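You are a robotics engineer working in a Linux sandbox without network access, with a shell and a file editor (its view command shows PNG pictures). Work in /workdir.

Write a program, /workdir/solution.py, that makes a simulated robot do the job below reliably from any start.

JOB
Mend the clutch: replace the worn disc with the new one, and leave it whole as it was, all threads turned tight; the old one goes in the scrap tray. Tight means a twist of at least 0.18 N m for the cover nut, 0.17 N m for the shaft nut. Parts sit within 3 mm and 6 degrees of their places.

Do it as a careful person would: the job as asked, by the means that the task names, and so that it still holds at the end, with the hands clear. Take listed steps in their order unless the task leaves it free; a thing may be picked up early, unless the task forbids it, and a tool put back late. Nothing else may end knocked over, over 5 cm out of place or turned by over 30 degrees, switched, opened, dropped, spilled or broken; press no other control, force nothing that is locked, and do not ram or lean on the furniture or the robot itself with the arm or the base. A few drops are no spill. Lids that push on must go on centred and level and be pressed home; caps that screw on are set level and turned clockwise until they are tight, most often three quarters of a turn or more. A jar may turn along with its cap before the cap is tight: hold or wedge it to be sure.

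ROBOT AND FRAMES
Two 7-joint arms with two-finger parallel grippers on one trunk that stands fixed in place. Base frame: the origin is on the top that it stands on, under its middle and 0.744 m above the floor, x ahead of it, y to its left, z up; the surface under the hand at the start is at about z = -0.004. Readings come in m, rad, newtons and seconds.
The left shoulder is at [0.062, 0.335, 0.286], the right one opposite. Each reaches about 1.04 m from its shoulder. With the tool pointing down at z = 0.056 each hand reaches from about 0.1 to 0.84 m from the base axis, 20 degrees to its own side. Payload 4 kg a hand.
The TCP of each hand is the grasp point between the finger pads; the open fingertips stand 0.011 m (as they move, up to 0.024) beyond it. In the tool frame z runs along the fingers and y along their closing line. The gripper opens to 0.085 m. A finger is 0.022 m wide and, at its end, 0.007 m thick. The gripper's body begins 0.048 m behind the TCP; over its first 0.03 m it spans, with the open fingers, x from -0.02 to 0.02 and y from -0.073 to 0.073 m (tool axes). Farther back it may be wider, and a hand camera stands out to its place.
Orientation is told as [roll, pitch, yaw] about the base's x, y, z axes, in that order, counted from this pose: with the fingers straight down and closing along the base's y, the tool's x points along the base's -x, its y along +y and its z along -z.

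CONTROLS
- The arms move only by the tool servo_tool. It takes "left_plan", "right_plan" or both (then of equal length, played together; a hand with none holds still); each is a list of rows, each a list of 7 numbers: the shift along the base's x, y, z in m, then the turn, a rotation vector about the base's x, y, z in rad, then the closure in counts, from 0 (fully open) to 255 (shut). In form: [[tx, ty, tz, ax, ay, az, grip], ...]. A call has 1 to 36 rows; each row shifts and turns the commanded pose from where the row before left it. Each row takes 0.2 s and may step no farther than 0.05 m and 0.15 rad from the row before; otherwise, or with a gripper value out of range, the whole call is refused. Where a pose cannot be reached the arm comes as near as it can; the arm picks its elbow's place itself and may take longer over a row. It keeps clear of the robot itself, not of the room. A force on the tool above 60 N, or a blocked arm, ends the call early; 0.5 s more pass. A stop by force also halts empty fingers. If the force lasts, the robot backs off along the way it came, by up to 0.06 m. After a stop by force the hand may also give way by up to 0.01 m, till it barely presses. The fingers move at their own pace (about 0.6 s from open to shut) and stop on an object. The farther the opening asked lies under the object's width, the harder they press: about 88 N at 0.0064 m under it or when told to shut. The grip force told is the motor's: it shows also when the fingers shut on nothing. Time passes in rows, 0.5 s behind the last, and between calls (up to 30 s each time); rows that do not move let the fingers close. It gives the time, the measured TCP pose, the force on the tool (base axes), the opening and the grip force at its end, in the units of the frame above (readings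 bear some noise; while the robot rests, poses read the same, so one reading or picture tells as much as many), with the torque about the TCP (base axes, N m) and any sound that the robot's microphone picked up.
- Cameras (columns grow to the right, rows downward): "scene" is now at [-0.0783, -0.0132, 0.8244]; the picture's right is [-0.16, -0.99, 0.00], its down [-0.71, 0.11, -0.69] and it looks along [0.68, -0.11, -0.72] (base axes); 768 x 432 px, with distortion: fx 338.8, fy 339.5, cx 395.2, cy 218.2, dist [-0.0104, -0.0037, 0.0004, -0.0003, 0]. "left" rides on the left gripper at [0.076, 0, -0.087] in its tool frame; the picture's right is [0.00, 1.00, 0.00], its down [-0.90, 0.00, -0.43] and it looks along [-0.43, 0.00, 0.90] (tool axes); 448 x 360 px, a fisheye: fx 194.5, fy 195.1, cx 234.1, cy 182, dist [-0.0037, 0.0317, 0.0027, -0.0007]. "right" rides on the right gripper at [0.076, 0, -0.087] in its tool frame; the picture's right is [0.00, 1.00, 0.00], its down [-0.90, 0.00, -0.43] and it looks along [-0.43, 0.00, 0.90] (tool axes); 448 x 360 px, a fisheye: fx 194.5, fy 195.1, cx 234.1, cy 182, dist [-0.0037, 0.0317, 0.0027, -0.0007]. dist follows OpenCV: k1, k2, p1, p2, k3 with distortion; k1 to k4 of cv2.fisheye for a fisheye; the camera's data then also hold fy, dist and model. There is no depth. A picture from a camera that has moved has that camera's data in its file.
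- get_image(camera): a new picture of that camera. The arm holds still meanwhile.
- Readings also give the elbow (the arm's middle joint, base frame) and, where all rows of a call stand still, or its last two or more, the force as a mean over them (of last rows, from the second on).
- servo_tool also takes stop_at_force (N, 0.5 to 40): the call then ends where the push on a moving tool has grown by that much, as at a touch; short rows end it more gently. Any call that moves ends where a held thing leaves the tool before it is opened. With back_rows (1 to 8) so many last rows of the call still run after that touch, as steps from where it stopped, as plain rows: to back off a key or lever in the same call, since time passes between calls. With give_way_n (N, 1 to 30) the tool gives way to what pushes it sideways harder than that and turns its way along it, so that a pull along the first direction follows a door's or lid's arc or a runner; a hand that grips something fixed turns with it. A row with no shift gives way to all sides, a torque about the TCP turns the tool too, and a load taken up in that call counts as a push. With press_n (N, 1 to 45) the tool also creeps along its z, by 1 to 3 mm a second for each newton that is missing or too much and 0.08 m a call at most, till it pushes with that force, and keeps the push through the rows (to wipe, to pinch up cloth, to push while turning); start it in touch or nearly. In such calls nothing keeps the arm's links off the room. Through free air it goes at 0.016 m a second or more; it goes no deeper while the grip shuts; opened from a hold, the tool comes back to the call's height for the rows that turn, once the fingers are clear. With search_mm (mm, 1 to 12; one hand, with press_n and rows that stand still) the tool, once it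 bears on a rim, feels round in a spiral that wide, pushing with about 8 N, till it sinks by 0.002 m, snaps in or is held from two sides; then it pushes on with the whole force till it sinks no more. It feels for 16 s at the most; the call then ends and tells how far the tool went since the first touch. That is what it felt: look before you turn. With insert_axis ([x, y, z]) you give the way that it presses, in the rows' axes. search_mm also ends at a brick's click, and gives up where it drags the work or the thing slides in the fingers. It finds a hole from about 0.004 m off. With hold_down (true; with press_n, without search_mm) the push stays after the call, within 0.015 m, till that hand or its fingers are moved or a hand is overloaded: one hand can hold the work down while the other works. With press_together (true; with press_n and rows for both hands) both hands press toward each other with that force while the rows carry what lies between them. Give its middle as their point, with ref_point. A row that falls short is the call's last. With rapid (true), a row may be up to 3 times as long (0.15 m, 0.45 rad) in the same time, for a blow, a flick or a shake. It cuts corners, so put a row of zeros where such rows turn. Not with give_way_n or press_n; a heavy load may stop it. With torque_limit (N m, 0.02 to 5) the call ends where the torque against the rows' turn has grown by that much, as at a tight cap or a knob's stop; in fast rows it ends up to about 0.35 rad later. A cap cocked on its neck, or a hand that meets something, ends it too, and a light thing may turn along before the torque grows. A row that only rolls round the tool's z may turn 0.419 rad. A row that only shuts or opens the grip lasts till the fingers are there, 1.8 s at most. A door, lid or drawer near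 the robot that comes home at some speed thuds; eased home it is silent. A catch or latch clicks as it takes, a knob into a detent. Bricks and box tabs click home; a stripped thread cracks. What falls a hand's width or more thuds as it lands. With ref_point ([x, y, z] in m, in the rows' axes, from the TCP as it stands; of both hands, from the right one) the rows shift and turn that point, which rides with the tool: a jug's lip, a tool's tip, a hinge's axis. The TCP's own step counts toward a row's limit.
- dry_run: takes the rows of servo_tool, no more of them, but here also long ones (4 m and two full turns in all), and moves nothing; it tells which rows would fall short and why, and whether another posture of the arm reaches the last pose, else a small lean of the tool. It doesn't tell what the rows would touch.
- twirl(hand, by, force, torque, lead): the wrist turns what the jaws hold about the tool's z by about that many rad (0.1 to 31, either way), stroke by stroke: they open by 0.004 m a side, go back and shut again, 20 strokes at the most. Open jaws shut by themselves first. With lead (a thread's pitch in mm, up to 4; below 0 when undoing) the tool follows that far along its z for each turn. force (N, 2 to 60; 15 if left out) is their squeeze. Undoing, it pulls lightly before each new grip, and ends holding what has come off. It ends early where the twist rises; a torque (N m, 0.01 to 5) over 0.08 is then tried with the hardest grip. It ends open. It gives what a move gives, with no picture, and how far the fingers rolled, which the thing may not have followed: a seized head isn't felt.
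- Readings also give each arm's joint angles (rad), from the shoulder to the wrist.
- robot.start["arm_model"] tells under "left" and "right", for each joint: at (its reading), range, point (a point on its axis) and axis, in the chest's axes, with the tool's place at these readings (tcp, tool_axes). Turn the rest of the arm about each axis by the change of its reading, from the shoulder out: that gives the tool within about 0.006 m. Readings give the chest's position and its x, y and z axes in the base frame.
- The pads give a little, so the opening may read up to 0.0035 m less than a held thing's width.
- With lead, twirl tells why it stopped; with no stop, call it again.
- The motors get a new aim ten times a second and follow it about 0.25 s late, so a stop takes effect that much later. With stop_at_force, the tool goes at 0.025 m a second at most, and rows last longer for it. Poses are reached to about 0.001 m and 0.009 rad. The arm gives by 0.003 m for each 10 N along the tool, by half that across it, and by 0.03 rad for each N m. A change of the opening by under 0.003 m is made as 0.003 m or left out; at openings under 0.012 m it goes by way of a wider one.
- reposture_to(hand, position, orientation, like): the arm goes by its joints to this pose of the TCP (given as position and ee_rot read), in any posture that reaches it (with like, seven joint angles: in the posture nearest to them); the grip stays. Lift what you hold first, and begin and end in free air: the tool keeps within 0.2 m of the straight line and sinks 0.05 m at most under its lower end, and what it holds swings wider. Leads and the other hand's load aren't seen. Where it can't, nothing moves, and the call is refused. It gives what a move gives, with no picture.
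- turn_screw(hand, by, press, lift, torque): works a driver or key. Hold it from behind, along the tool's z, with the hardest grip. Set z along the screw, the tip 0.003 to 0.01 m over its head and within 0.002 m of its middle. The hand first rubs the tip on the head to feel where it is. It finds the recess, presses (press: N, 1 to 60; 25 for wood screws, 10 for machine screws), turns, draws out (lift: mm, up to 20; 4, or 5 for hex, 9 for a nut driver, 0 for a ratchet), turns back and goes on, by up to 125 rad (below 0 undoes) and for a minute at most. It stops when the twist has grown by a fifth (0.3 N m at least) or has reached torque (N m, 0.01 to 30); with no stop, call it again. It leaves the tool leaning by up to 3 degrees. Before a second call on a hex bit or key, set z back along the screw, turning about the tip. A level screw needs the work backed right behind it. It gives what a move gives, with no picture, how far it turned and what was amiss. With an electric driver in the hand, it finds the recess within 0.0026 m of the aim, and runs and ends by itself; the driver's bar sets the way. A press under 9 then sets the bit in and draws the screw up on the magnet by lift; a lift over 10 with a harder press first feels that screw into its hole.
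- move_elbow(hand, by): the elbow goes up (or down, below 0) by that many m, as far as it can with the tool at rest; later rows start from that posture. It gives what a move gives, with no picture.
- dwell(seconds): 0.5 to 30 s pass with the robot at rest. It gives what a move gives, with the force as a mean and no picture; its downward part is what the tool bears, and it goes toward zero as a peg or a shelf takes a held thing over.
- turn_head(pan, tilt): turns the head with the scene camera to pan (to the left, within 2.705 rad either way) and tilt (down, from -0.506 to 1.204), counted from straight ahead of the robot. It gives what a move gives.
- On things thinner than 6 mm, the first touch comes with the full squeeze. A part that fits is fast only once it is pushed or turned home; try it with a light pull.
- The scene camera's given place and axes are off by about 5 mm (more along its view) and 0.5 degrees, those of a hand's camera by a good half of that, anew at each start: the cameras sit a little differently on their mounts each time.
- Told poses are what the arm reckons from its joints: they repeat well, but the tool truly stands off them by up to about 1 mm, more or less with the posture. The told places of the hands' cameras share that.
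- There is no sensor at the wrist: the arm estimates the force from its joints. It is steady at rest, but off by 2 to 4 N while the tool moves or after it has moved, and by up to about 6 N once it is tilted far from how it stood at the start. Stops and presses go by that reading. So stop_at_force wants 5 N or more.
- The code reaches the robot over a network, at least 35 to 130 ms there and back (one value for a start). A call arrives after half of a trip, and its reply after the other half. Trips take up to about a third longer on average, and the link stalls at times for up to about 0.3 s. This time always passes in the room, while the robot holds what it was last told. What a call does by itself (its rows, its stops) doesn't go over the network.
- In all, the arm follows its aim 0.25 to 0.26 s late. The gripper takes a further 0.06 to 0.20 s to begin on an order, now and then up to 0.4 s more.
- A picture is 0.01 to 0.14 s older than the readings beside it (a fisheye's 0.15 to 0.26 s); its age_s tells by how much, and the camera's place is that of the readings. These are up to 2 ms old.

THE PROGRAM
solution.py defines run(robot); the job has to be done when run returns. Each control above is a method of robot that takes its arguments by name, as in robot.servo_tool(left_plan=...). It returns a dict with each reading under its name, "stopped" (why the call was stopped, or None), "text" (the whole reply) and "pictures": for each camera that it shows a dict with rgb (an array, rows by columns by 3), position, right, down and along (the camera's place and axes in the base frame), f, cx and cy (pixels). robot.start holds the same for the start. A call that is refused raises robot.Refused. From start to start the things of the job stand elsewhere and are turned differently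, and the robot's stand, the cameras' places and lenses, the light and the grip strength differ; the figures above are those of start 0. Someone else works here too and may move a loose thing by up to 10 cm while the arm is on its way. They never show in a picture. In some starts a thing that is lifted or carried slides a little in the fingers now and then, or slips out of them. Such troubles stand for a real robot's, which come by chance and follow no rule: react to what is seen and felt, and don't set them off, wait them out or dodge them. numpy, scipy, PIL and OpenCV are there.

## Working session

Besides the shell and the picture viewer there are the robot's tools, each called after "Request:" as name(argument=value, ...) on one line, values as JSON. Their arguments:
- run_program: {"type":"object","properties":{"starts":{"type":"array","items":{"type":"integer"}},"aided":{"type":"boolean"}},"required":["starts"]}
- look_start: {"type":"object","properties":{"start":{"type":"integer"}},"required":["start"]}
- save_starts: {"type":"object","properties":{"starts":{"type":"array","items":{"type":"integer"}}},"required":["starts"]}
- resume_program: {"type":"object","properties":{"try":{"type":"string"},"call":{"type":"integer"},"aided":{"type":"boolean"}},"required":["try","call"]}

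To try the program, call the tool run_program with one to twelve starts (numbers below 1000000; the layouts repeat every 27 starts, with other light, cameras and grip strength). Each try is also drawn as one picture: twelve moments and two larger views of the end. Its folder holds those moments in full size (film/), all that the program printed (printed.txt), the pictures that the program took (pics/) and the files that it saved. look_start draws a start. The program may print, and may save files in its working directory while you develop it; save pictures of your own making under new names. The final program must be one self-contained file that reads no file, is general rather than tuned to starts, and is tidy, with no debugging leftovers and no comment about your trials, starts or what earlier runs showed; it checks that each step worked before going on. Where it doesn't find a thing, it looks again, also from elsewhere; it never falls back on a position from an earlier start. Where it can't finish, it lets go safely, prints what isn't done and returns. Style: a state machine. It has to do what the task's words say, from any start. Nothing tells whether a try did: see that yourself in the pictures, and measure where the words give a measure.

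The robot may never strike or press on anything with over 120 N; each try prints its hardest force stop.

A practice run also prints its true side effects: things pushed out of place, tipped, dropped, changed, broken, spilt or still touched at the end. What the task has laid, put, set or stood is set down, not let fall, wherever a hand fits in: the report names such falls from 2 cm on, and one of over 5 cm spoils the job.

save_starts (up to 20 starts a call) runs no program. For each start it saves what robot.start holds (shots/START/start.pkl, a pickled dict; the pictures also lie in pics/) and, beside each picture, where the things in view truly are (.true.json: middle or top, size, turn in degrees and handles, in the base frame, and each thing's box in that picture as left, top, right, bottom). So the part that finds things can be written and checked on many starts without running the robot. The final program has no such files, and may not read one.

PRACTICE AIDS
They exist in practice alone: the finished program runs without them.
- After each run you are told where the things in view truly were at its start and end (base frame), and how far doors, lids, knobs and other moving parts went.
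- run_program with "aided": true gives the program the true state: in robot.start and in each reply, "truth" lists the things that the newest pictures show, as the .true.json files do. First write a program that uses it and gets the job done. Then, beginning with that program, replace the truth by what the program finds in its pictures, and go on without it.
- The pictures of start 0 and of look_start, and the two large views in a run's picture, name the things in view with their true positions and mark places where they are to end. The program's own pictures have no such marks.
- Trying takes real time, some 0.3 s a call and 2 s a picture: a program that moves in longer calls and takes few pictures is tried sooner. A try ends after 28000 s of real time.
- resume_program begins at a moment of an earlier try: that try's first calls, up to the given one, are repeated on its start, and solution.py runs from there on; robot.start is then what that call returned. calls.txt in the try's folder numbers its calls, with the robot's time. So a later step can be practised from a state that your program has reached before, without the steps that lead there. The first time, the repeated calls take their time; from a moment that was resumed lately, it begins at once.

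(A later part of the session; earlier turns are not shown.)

```bash
cd /workdir && sed -n 1195,1223p runs/044_start196/log.txt | cut -c1-200; echo ......; sed -n 1438,1474p runs/044_start196/log.txt | cut -c1-200; sed -n 1,43p solution.py
```

```text
#1031 l z0.1 > [294.7 99.6 89.5] F0,-1,-2 Tz0.23 w35.3 g0
#1032 l > [294.6 99.6 89.5] F0,-1,-2 Tz0.29 w25.7 g52
#1033 l z-0.1 r-0.80 > [294.4 99.5 89.5] F-1,-1,0 Tz0.45 w25.7 g52
#1034 l > [294.5 99.5 89.5] F-0,-0,-0 Tz0.03 w35.3 g0
  .. stroke 0.42
#1035 l r0.80 > [294.4 99.3 89.8] F1,-2,-0 Tz0.08 w35.3 g0
#1036 l > [294.4 99.4 89.7] F1,-2,-0 Tz0.07 w35.3 g0
#1037 l > [294.6 99.2 88.8] F0,-2,1 Tz-0.08 w25.7 g52
#1038 l z-0.1 r-0.80 > [294.6 99.4 88.8] F0,-2,-0 Tz0.59 w25.7 g52
#1039 l > [294.6 99.4 88.8] F1,-2,-1 Tz0.18 w35.3 g0
  .. stroke 0.41
#1040 l r0.80 > [294.7 99.5 88.9] F2,-2,0 Tz0.24 w35.3 g0
#1041 l z-0.2 > [294.6 99.4 89.0] F1,-2,0 Tz0.25 w35.3 g0
#1042 l > [294.6 99.4 89.0] F1,-2,0 Tz0.27 w25.7 g52
#1043 l z-0.1 r-0.80 > [294.6 99.5 89.1] F-0,-2,2 Tz0.49 w25.7 g52
#1044 l > [294.6 99.5 89.1] F0,-2,-0 Tz0.13 w35.3 g0
  .. stroke 0.36
#1045 l r0.80 > [294.6 99.7 89.8] F1,-2,0 Tz0.05 w35.3 g0
#1046 l z0.2 > [294.5 99.8 89.7] F1,-2,0 Tz0.04 w35.3 g0
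#1047 l > [294.4 99.8 89.7] F1,-2,-0 Tz0.18 w25.7 g52
#1048 l z-0.1 r-0.80 > [294.2 99.6 89.8] F-0,-3,0 Tz0.31 w25.7 g51
#1049 l > [294.2 99.6 89.7] F0,-2,0 Tz0.05 w35.3 g0
  .. stroke 0.26
#1050 l z21.3 r0.40 > [294.3 99.7 109.4] F0,-3,-1 Tz0.08 w35.3 g0
#1051 l > [294.2 99.7 109.4] F0,-2,-1 Tz0.08 w13.2 g0
#1052 l z-26.0 stop_a=7.0> [294.7 100.1 98.4] F1,-3,1 Tz0.18 w13.2 g0 stopped in row 5: TOUCH
#1053 l z4.0 > [294.2 100.6 102.4] F1,-4,-1 Tz0.21 w13.2 g0
  .. feel_height [0.8]
#1054 l z30.0 > [294.3 99.3 132.9] F1,-2,-2 Tz0.14 w13.2 g0
......
#1228 l r0.80 > [309.6 258.2 89.1] F2,-3,-0 Tz0.02 w35.3 g0
#1229 l z0.1 > [310.0 258.1 89.4] F1,-3,0 Tz0.02 w35.3 g0
#1230 l > [310.5 258.7 89.4] F2,-0,1 Tz-0.03 w25.7 g52
#1231 l z-0.1 r-0.80 > [310.7 258.0 89.4] F0,-2,-1 Tz0.26 w25.7 g52
#1232 l > [310.7 258.0 89.4] F-0,-2,-1 Tz0.11 w35.3 g0
  .. stroke 0.15
#1233 l r0.80 > [309.6 258.5 89.4] F0,-2,-0 Tz0.10 w35.3 g0
#1234 l > [310.3 258.5 89.5] F-0,-2,-0 Tz0.10 w35.3 g0
#1235 l > [310.4 258.7 89.6] F0,-2,0 Tz0.04 w25.7 g52
#1236 l z-0.1 r-0.80 > [310.5 258.7 89.5] F1,-3,-0 Tz0.38 w25.7 g52
#1237 l > [310.5 258.7 89.5] F0,-2,-0 Tz0.16 w35.3 g0
  .. stroke 0.22
#1238 l r0.80 > [310.2 258.5 89.8] F0,-2,-1 Tz0.16 w35.3 g0
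#1239 l > [309.9 258.7 89.7] F0,-2,-1 Tz0.18 w35.3 g0
#1240 l > [310.0 258.9 89.7] F0,-2,-1 Tz0.20 w25.7 g52
#1241 l z-0.1 r-0.80 > [310.5 258.4 89.7] F-0,-2,-1 Tz0.28 w25.7 g52
#1242 l > [310.4 258.4 89.6] F-0,-1,-1 Tz0.06 w35.5 g0
  .. stroke 0.22
#1243 l r0.80 > [309.5 258.8 89.4] F1,-2,0 Tz0.09 w35.3 g0
#1244 l z-0.2 > [310.8 258.6 89.6] F0,-2,0 Tz0.11 w35.5 g0
#1245 l > [310.6 258.6 89.5] F0,-2,1 Tz0.00 w25.7 g52
#1246 l z-0.1 r-0.80 > [310.7 258.4 89.5] F1,-3,0 Tz0.40 w25.7 g52
#1247 l > [310.7 258.4 89.4] F1,-3,-0 Tz0.16 w35.5 g0
  .. stroke 0.24
#1248 l r0.80 > [309.5 258.2 88.8] F1,-2,-0 Tz0.22 w35.5 g0
#1249 l z-0.1 > [310.0 258.1 89.1] F1,-2,-0 Tz0.21 w35.5 g0
#1250 l > [310.3 258.7 89.4] F3,0,0 Tz0.37 w25.7 g52
#1251 l z-0.1 r-0.80 > [310.4 258.4 89.4] F0,-2,1 Tz0.35 w25.7 g52
#1252 l > [310.4 258.4 89.3] F0,-2,1 Tz0.17 w35.5 g0
  .. stroke 0.18
#1253 l z21.6 r0.40 > [310.3 258.3 110.9] F2,-3,-2 Tz0.04 w35.5 g0
#1254 l > [310.2 258.3 110.8] F2,-3,-2 Tz0.04 w13.7 g0
#1255 l z-26.0 stop_a=7.0> [311.1 258.2 98.2] F1,-2,2 Tz0.18 w13.7 g0 stopped in row 5: TOUCH
#1256 l z4.0 > [310.1 258.2 102.6] F1,-2,-1 Tz0.13 w13.7 g0
  .. feel_height [0.6]
#1257 l z29.8 > [310.5 258.3 131.8] F1,-2,-2 Tz0.04 w13.7 g0
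#1258 l z57.2 > [310.7 258.6 190.1] F1,-2,-1 Tz0.07 w13.7 g0
"""Mend the clutch: swap its worn disc for the new one and put it together again.

A state machine (class Job) surveys the bench, measures the clutch by sight and touch, takes it
apart, lays the worn disc in the scrap tray, fits the new one, builds the clutch up again and
turns its three nuts tight. Units are m, rad and N; places are in the robot's base frame.
"""
from dataclasses import dataclass, replace
from functools import partial
from itertools import product

import cv2
import numpy as np
from scipy import ndimage
from scipy.optimize import least_squares
from scipy.spatial.transform import Rotation

UP = np.array([0.0, 0.0, 1.0])

# The robot.
SHOULDERS = {"left": np.array([0.062, 0.335, 0.286]), "right": np.array([0.062, -0.335, 0.286])}
UPPER_ARM, FOREARM, WRIST_TO_TCP = 0.4208, 0.3143, 0.3095
REACH = (0.255, 0.726)          # from the shoulder to the wrist
WRIST_BEND = 1.98               # greatest angle between forearm and tool
LONGEST_ROW = (0.049, 0.149)    # its shift and its turn
ROLL = 2.9                      # greatest roll of the tool, either way
FULL_OPEN, FINGER_WIDTH = 0.085, 0.022
LIGHT, FIRM, HARD = 0.005, 0.008, 0.012         # how far under a part's width the fingers are told to shut
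BODY = [(0.0, 0.0, 0.05, 1.0), (0.06, 0.33, 0.073, 0.35), (0.06, -0.33, 0.073, 0.35)]      # trunk and shoulders

# The clutch at its nominal size, heights above the bench; its true size is measured.
STUD_RADIUS, SHAFT_TOP, PULLEY_TOP, NUT_TOP, COVER_NUT_TOP = 0.080, 0.141, 0.128, 0.144, 0.0755
FOOTPRINT = np.array([(0.082, 0.072), (0.104, 0.01)])       # half sides of its plate and of its lugs
LEAN = 0.47                     # tilt of the tool that lets the shaft pass beside the palm
THREAD = 8 * 2 * np.pi          # no nut needs more turning than this
TIGHT, WELL_TIGHT = 0.18, 0.35  # the twist that the job asks, and the one aimed at, as the reading is coarse

# The bench.
CLUTTER_TOP = 0.28              # the bench is mapped up to this height
LOOKOUT = 0.36                  # height of a hand that looks for something
SAFE_HEIGHT = 0.42              # of a hand that passes over everything
GOOD_CLEARANCE = 0.03
```

```bash
cd /workdir && sed -n 815,1127p solution.py
```

```text
class Job:
    """The state machine: each state is a method that returns the next one."""

    def __init__(self, robot):
        self.robot = robot
        self.room = None
        self.arms = [Arm(robot, side) for side in SHOULDERS]
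        self.grasps = [(arm, tilt) for arm in self.arms for tilt in TILTS]
        self.green = {}                     # the bench's tone in each camera
        self.views = []
        self.worker = self.arm = None       # the arm that works at the clutch; the one now in use
        self.axis, self.size = None, 1.0    # the clutch's place on the bench, and its size
        self.tray = None
        self.new_disc = NEW_DISC.scaled(0.96)
        self.parts, self.agenda = [], []    # the agenda lists (part, the state it is to get into)
        self.part = self.grasp = None       # the part at hand; (arm, tilt) with which it is held
        self.offset = self.marked = None    # where its foot is, and appeared at first, in the tool's axes
        self.forget_failures()

    def forget_failures(self):
        self.failures = 0                   # with the part at hand, as are the following
        self.blocked = []                   # poses in which a step failed
        self.mistaken = []                  # places where it turned out not to be
        self.early = []                     # by how much it touched down too high
        self.retakes = 0

    def run(self):
        state = self.survey
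        while state:
            try:
                state = state()
            except (Trouble, self.robot.Refused) as trouble:
                state = self.after(state, trouble)

    def after(self, state, trouble):
        """The state that follows a step that did not work."""
        print(f"{state.__name__}{' ' + self.part.name if self.part else ''}: {trouble}")
        self.failures += 1
        if self.part:
            self.note_trouble(self.part, trouble)
        if state == self.give_up:
            return None
        return self.recover if self.failures <= PATIENCE else self.give_up

    def note_trouble(self, part, trouble):
        """Notes what a failure tells about the part at hand."""
        part.troubled = True
        if isinstance(trouble, Slipped) and apart(self.arm.tcp, part.home) < 0.025:
            part.state, part.place = "askew", part.home + 5 * part.pitch * UP
        elif isinstance(trouble, Slipped):
            part.state, part.last_seen = "lost", self.arm.tcp
        elif isinstance(trouble, Missing) and part.state not in ("fitted", "held"):
            self.mistaken.append(part.place)
            part.state, part.last_seen = "lost", part.last_seen if part.state == "found" else part.place
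        else:
            self.blocked.append(self.arm.pose.copy())

    # ---- States: looking at the work.

    def survey(self):
        """Looks over the bench, maps it, and finds the clutch, the new disc and the tray."""
        for arm in self.arms:
            arm.open(FULL_OPEN)
            arm.rise()
            arm.unfold(self.rest_pose(arm))
        views = {"scene": []}
        for tilt in (0.75, 1.15):
            self.robot.turn_head(pan=0.0, tilt=tilt)
            views["scene"].append(View(self.robot.get_image(camera="scene")["pictures"]["scene"]))
        for tour in (TOUR, SECOND_TOUR):
            for arm in self.arms:
                views.setdefault(arm.side, []).extend(self.tour(arm, tour))
            for camera, taken in views.items():
                self.green[camera] = bench_tone(taken)
                for view in taken:
                    view.name_colours(self.green[camera])
            self.views = sum(views.values(), [])
            found = [match_rings(self.views, rings, level_grid([0.5, 0, 0], 0.6, 0.85, 0.005))
                     for rings in (CLUTCH_RINGS, self.new_disc.rings, TRAY_RINGS)]
            if min(score for _, score in found) > 0.75 and (tour is SECOND_TOUR or not self.failures):
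                break
        else:
            raise Trouble("the clutch, the new disc and the tray are not all to be seen")
        self.axis, self.new_disc.place, tray = (place for place, _ in found)
        self.room = Room(self.views, [(self.axis, 0.11), (self.new_disc.place, 0.065), (tray, 0.11)])
        above = min(self.views, key=lambda view: apart(view.origin, tray) + (view.lens["model"] != "fisheye"))
        self.tray = fit_tray(above, tray, np.arange(0.116, 0.17, 0.004)) or Tray(tray)
        self.worker = min(self.arms, key=lambda arm: apart(arm.shoulder, self.axis))
        return self.measure

    def measure(self):
        """Finds the three nuts from close by, the camera's error with them, and the heights by touch."""
        arm = self.use(self.worker)
        arm.open(FULL_OPEN)
        above = arm.facing(self.axis + 0.205 * UP)
        aside = np.append(0.07 * unit(above[3] + np.pi / 2), np.zeros(3))
        ends = (above + aside, above - aside, changed(above, roll=2.1), changed(above, roll=-2.1))
        leaning = arm.drawn_in(self.best_pose(STACK[-1], (arm, LEAN), self.axis + 0.17 * UP)[0])
        views = []
        for pose in [leaning] + [self.room.as_far_as_free(arm, above, end) for end in ends]:
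            self.travel(arm, pose)
            views.append(self.look(arm))
        guess = match_rings(views[:1], CLUTCH_RINGS[:2], level_grid(self.axis, 0.06, 0.06, 0.001))[0] + 0.136 * UP
        tops = adjust(views, [guess], [SHAFT_NUT_FACE], 0.014)[0]
        tops = [tops[0], *find_studs(views, tops[0])]
        for reach in (0.005, 0.002):
            tops, error, misfit = adjust(views, tops, [SHAFT_NUT_FACE] + [COVER_NUT_FACE] * 2, reach)
        self.size = apart(tops[1], tops[2]) / (2 * STUD_RADIUS)
        if misfit > 0.5 or abs(self.size - 1) > 0.15 or apart(tops[1:].mean(0), tops[0]) > 0.003:
            raise Trouble("what is seen there does not fit the clutch")
        arm.camera_error = error
        self.axis = tops[0] - NUT_TOP * self.size * UP
        self.lay_out(tops[1:])
        other = self.other(arm)
        if self.work_cost(other) < self.work_cost(arm) - 0.5:
            self.worker = other
            return self.measure

        nut = self.parts[0]
        arm.open(nut.width + 0.012)
        self.travel(arm, self.over_clutch(nut.grasp(nut.home, above[3], 0.0), nut))
        bench = self.feel_height(nut.home[2]) - PULLEY_TOP * self.size
        if abs(bench - self.axis[2]) > 0.007:
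            raise Trouble("the pulley is not felt where it is seen")
        self.axis[2] = self.tray.middle[2] = self.new_disc.place[2] = bench
        self.lay_out(tops[1:])
        for part in sorted(self.parts[:-2], key=lambda part: (part.tilt, -part.extent)):
            part.spot = self.parking_spot(part, (arm, part.tilt))
        worn, *rest = self.parts[-2::-1]
        at_once = self.route(worn, self.only((arm, LEAN)), "scrapped")[0] < GOOD_CLEARANCE
        self.agenda = [(part, "loose") for part in rest[::-1]] + [(worn, "scrapped" if at_once else "loose")]
        self.agenda += [(part, "fitted") for part in [self.new_disc] + rest] + [(worn, "scrapped")]
        return self.choose

    def lay_out(self, studs):
        """Makes the list of parts, at the measured size and places."""
        self.new_disc = replace(NEW_DISC.scaled(self.size), place=self.new_disc.place)
        self.parts = [part.scaled(self.size) for part in STACK] + [self.new_disc]
        for part in self.parts:
            part.home = self.axis + part.seat * UP
        for nut, stud in zip(self.cover_nuts, studs):
            nut.home[:2] = stud[:2]
        for part in self.parts[:-1]:
            part.place = part.home.copy()

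    def work_cost(self, arm):
        return sum(self.best_pose(part, (arm, part.tilt), part.home)[1] for part in self.parts)

    # ---- States: the work itself.

    def choose(self):
        """Takes the next thing on the agenda."""
        while self.agenda[0][0].state == self.agenda[0][1]:
            if len(self.agenda) == 1:
                return self.finish
            self.agenda.pop(0)
            self.forget_failures()
        self.part = self.agenda[0][0]
        return {"fitted": self.take_off, "askew": self.take_off, "loose": self.pick_up, "found": self.pick_up,
                "held": self.deliver, "lost": self.search, "started": self.tighten}[self.part.state]

    def take_off(self):
        """Takes a part off the clutch and lifts it clear."""
        part, arm = self.part, self.use(self.worker)
        was_askew = part.state == "askew"
        pose = self.reach_in(part, self.pose_at_clutch(part, part.place))
        if part.pitch:
            pose = self.centre_on(part, pose)
            if not was_askew:
                self.note_axis(part)
            self.unscrew(part, pose)
        else:
            arm.grip(part.width, FIRM)
        self.take_hold(part, arm, part.tilt)
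        if arm.creep(self.clear_height(part, arm.pose), force=25):
            raise Trouble("it sticks")
        if part.pitch:
            arm.roll(pose[5] - arm.pose[5])
        return self.retake if was_askew and self.agenda[0][1] == "fitted" else self.choose

    def pick_up(self):
        """Looks at a loose part, takes it and lifts it."""
        part = self.part
        arm, tilt = grasp = self.grasp_for(part)
        self.use(arm).open(FULL_OPEN)
        self.travel(arm, arm.drawn_in(changed(self.best_pose(part, grasp, part.place)[0], HOVER)))
        view = self.look(arm)
        self.inspect(part, view)
        pose = self.best_pose(part, grasp, part.place, as_now=True)[0]
        if part.ears:
            pose[5] = self.roll_along(find_ears(view, part.place, part), pose)
        arm.open(part.width + (0.009 if self.blocked and not part.tipped else 0.016))
        arm.line(changed(pose, (part.width if part.tipped else part.height - part.floor) + 0.012))
        pose = self.lower_to(pose)
        self.grasp = grasp
        if part.tipped:
            return self.stand_up
        if tilt == 0 and self.room_around(part, part.place) > part.radius + 0.022:
            self.centre_on(part, pose)
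        else:
            arm.grip(part.width, FIRM)
        self.take_hold(part, arm, tilt)
        arm.line(changed(arm.pose, 0.02), step=0.015)
        return self.turn_over if part.on_its_head else self.deliver

    def stand_up(self):
        """Takes a part that lies on its side by its rim, to set it down with the hand tilted another way."""
        part, (arm, tilt) = self.part, self.grasp
        width = arm.close_on(part.height)
        if width < part.width - 0.004 and tilt == 0:
            arm.open(part.width + 0.016)
            arm.roll(-np.pi / 2)
            width = arm.close_on(part.height)
        arm.load, part.state = width, "held"
        self.offset = arm.axes.T @ (part.place + part.radius * UP - arm.tcp)
        self.grasp = (arm, 0.0 if tilt else TIPPING)
        arm.line(changed(arm.pose, 0.02), step=0.015)
        return self.retake

    def turn_over(self):
        """Hands a nut that is held by its sleeve to the other arm, which takes its head and stands it up."""
        nut, (giver, tilt) = self.part, self.grasp
        taker, way = self.other(giver), -np.sign(giver.shoulder[1]) * np.pi / 2
        across = np.append(unit(way), np.zeros(3))
        self.travel(giver, giver.facing(MEETING - 0.2 * across[:3], tilt))
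        self.fly(giver, np.array([*MEETING, way - np.sign(way) * tilt, np.pi / 2, -way]))
        depth = nut.height - nut.floor - 0.001 - finger_tip(2 * nut.skirt)
        pose = np.array([*(giver.tcp + giver.axes @ self.offset), -way, np.pi / 2, 0.0]) - depth * across
        taker.open(2 * nut.skirt + 0.016)
        self.fly(taker, pose + 0.12 * across)
        taker.line(pose, step=0.01)
        try:
            taker.grip(2 * nut.skirt, FIRM)
            giver.open(nut.width + 0.014)
            nut.note_turned_over()
            self.grasp, self.offset, taker.load = (taker, 0.0), nut.grasp(np.zeros(3), 0.0, 0.0)[:3], nut.width
        finally:
            self.arm = self.grasp[0]
            idle = self.other(self.arm)
            idle.open(0.045)
            idle.line(idle.pose + (0.12 if idle is taker else -0.12) * across, step=0.02)
            self.rest(idle)
        return self.retake

    def deliver(self):
        """Decides where the held part goes: to its goal, or first onto the bench."""
        part, wanted = self.agenda[0]
        if wanted != "loose":
            part.spot = self.route(part, self.only(self.grasp), wanted)[2]
        elif part.spot is None or self.failures:
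            part.spot = self.parking_spot(part, self.grasp)
        return self.park if part.spot is not None else self.scrap if wanted == "scrapped" else self.fit

    def park(self):
        """Stands the held part on its spot on the bench. One that lay on its side is then looked at again."""
        part = self.part
        pose = self.best_pose(part, self.grasp, part.spot)[0]
        self.travel(self.arm, self.arm.drawn_in(changed(pose, HOVER)))
        self.set_down(pose, 0.012 if part.tipped else 0.006)
        if part.tipped:
            part.state, part.tipped = "found", self.grasp[1] != TIPPING
        return self.choose

    def scrap(self):
        """Lays the worn disc in the middle of the tray, and sees that it is there."""
        part, arm = self.part, self.arm
        expected = self.tray
        self.travel(arm, arm.drawn_in(changed(self.best_pose(part, self.grasp, expected.middle)[0], HOVER)))
        self.tray = (fit_tray(self.look(arm), expected.middle, [expected.side])
                     or replace(expected, middle=self.look_for(tray_likeness, expected.middle)))
        if apart(self.tray.middle, expected.middle) > 0.015:
            return self.deliver
        self.set_down(self.best_pose(part, self.grasp, self.tray.middle, as_now=True)[0], 0.012)
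        arm.open(FULL_OPEN)
        arm.line(arm.drawn_in(changed(arm.pose, 0.05)))
        if not lies_in_tray(self.look(arm), part):
            raise Trouble("it does not lie in the tray")
        part.state = "scrapped"
        return self.choose

    def fit(self):
        """Lowers the held part onto its shaft or stud."""
        part, arm = self.part, self.arm
        pose = self.pose_at_clutch(part, part.home)
        self.travel(arm, self.over_clutch(pose, part))
        view = self.look(arm)
        if np.linalg.norm(self.seen_in_hand(view) - self.marked) > max(0.0025, 0.4 * part.bore) and self.retakes < 2:
            print(f"the {part.name} has slid in the fingers: taking it anew")
            self.retakes += 1
            return self.retake
        if part.ears:
            turn = self.stud_angle - find_ear_holes(view, arm.tcp + arm.axes @ self.offset, self.stud_angle, self.size)
            pose[5] += turn
        pose[:3] = part.home - tool_axes(pose) @ self.offset
        entry = changed(pose, self.clear_height(part, pose) - pose[2] - 0.006)
        arm.line(entry)
        self.sink_into_place(part, pose)
        if part.pitch:
            self.find_thread(part, pose)
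            part.state, part.place = "started", part.home.copy()
            return self.tighten
        arm.open(part.width + 0.012)
        part.state, part.place = "fitted", part.home.copy()
        self.withdraw()
        return self.choose

    def retake(self):
        """Puts the held part down again, to get a new hold on it."""
        self.part.spot = self.parking_spot(self.part, self.grasp)
        return self.park
```

```bash
cd /workdir && sed -n 1155,1306p solution.py; cmp <(cat src/[a-f]_*.py) solution.py && echo final-build
```

```text
    def search(self):
        """Looks for a part that has slipped away or is not where it was."""
        part = self.part
        part.state, part.place = "found", self.look_for(partial(self.likeness, part), self.on_bench(part.last_seen))
        return self.choose

    def recover(self):
        """Gets the hand out of the way after a step that did not work."""
        if not self.agenda:
            if self.worker and self.failures % 3:
                return self.measure
            if self.arm:
                self.rest(self.arm)
            return self.survey
        if not self.arm.load and self.arm.opening < self.part.width:
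            self.arm.open(max(self.arm.reading("opening"), self.part.width) + 0.012)
        self.withdraw()
        return self.retake if self.arm.load else self.choose

    def finish(self):
        for arm in self.arms:
            self.rest(arm)
        print("The new disc is in, the nuts are tight and the worn disc lies in the scrap tray.")

    def give_up(self):
        """Lets go safely, and tells what is left undone."""
        left = [f"the {part.name} is not {state}" for part, state in dict(self.agenda).items() if part.state != state]
        print("Not done:", "; ".join(left) or ("the arms are not at rest" if self.agenda else "nothing was changed"))
        if self.part:
            if self.arm.load:
                self.arm.creep(self.axis[2])
            self.arm.open(self.arm.reading("opening") + 0.012)
            self.withdraw()
        if self.arm:
            self.rest(self.arm)

    # ---- Steps at the clutch.

    @property
    def cover_nuts(self):
        return [part for part in self.parts if part.name == COVER_NUT.name]

    @property
    def stud_angle(self):
        x, y, _ = self.cover_nuts[1].home - self.cover_nuts[0].home
        return np.arctan2(y, x)

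    @staticmethod
    def roll_along(angle, pose):
        """The roll at which the fingers close along a level direction."""
        return (angle - pose[3] - 0.3) % np.pi - np.pi / 2 + 0.3

    def note_axis(self, nut):
        """Where a nut is felt to sit, there is its stud, or the shaft with all that goes on it."""
        on_shaft = [part for part in self.parts if part not in self.cover_nuts]
        for part in on_shaft if nut in on_shaft else [nut]:
            part.home[:2] = nut.place[:2]
            if part.state == "fitted":
                part.place[:2] = nut.place[:2]

    def pose_at_clutch(self, part, place):
        pose = self.best_pose(part, (self.worker, part.tilt), place)[0]
        if part.ears:
            pose[5] = self.roll_along(self.stud_angle, pose)
        return pose

    def clear_height(self, part, pose):
        """The TCP's height at which the held part is just clear of what it goes on."""
        top = part.seat + 0.012 if part in self.cover_nuts else SHAFT_TOP * self.size
        return self.axis[2] + top + 0.01 + part.grasp(np.zeros(3), pose[3], pose[4])[2]

    def over_clutch(self, pose, part):
        """The pose above pose in which hand and part can move across the clutch."""
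        height = self.axis[2] + NUT_TOP * self.size + 0.012 + part.grasp(np.zeros(3), pose[3], pose[4])[2]
        return self.worker.drawn_in(changed(pose, height - pose[2]))

    def reach_in(self, part, pose):
        """Brings the open fingers around a part on the clutch."""
        arm = self.worker
        arm.open(part.width + (0.01 if part.pitch else 0.014))
        if apart(arm.pose, pose) > 0.002 or abs(arm.pose[2] - pose[2]) > 0.01:
            self.travel(arm, self.over_clutch(pose, part))
            if part.state != "askew":
                arm.line(changed(pose, part.height - part.floor + 0.005))
        return self.lower_to(pose)

    def lower_to(self, pose):
        """Lowers the open fingers to pose, or to just above what they meet. Returns the pose they get to."""
        arm = self.arm
        if arm.creep(pose[2]) and arm.pose[2] > pose[2] + 0.001:
            pose = changed(pose, arm.pose[2] + 0.0015 - pose[2])
            self.blocked.append(pose)
            arm.line(pose)
        return pose

    def withdraw(self):
        """Raises the hand from a part: over the clutch, clear of it."""
        arm = self.arm
        height = arm.pose[2] + 0.03 * (arm.pose[2] < CLUTTER_TOP)
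        if apart(arm.pose, self.axis) < 0.12:
            height = max(self.over_clutch(arm.pose, self.part)[2], arm.pose[2])
        arm.line(arm.drawn_in(changed(arm.pose, min(0.03, height - arm.pose[2]))), step=0.02)
        arm.line(arm.drawn_in(changed(arm.pose, height - arm.pose[2])), step=0.02)

    def feel_height(self, expected):
        """The height of what is under the finger tips, by touch."""
        arm = self.worker
        tips = finger_tip(arm.reading("opening"))
        if not arm.creep(expected + tips - 0.013):
            raise Trouble("nothing is felt where it should be")
        height = arm.tcp[2] - tips
        arm.line(changed(arm.pose, 0.004))
        return height

    def roll_range(self, pose):
        """How far the hand can roll both ways at a nut."""
        pose = changed(pose, 0.01)
        return [self.room.as_far_as_free(self.worker, pose, rolled(pose, end))[5] for end in (-ROLL, ROLL)]

    def comes_free(self):
        """Whether the gripped nut follows a light pull. If it only stirs, the pull goes a little farther."""
        arm, start = self.worker, self.worker.tcp[2]
        pull = max(start + 0.003 - arm.aim[2], 0.0025)
        arm.nudge(pull)
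        if 0.00025 < arm.tcp[2] - start < 0.002:
            arm.nudge(0.002)
            pull += 0.002
        if arm.tcp[2] - start > 0.0016:
            return True
        arm.nudge(-pull)
        return False

    def unscrew(self, nut, pose):
        """Turns the gripped nut until it comes free, and ends holding it."""
        arm = self.worker
        low, high = self.roll_range(pose)
        for _ in range(int(1.5 * THREAD / (high - low)) + 1):
            arm.grip(nut.width, HARD)
            turn = high - arm.pose[5]
            rise = nut.pitch * turn / (2 * np.pi)
            arm.roll(turn, rise)
            pose[2] += rise
            nut.place[2] += rise
            before = arm.tcp[2]
            if self.comes_free():
                nut.place[2] += arm.tcp[2] - before
                return
            arm.open(nut.width + 0.009)
            arm.roll(low - high)
            arm.line(rolled(pose, low))
        raise Trouble("it does not come off")

final-build
```

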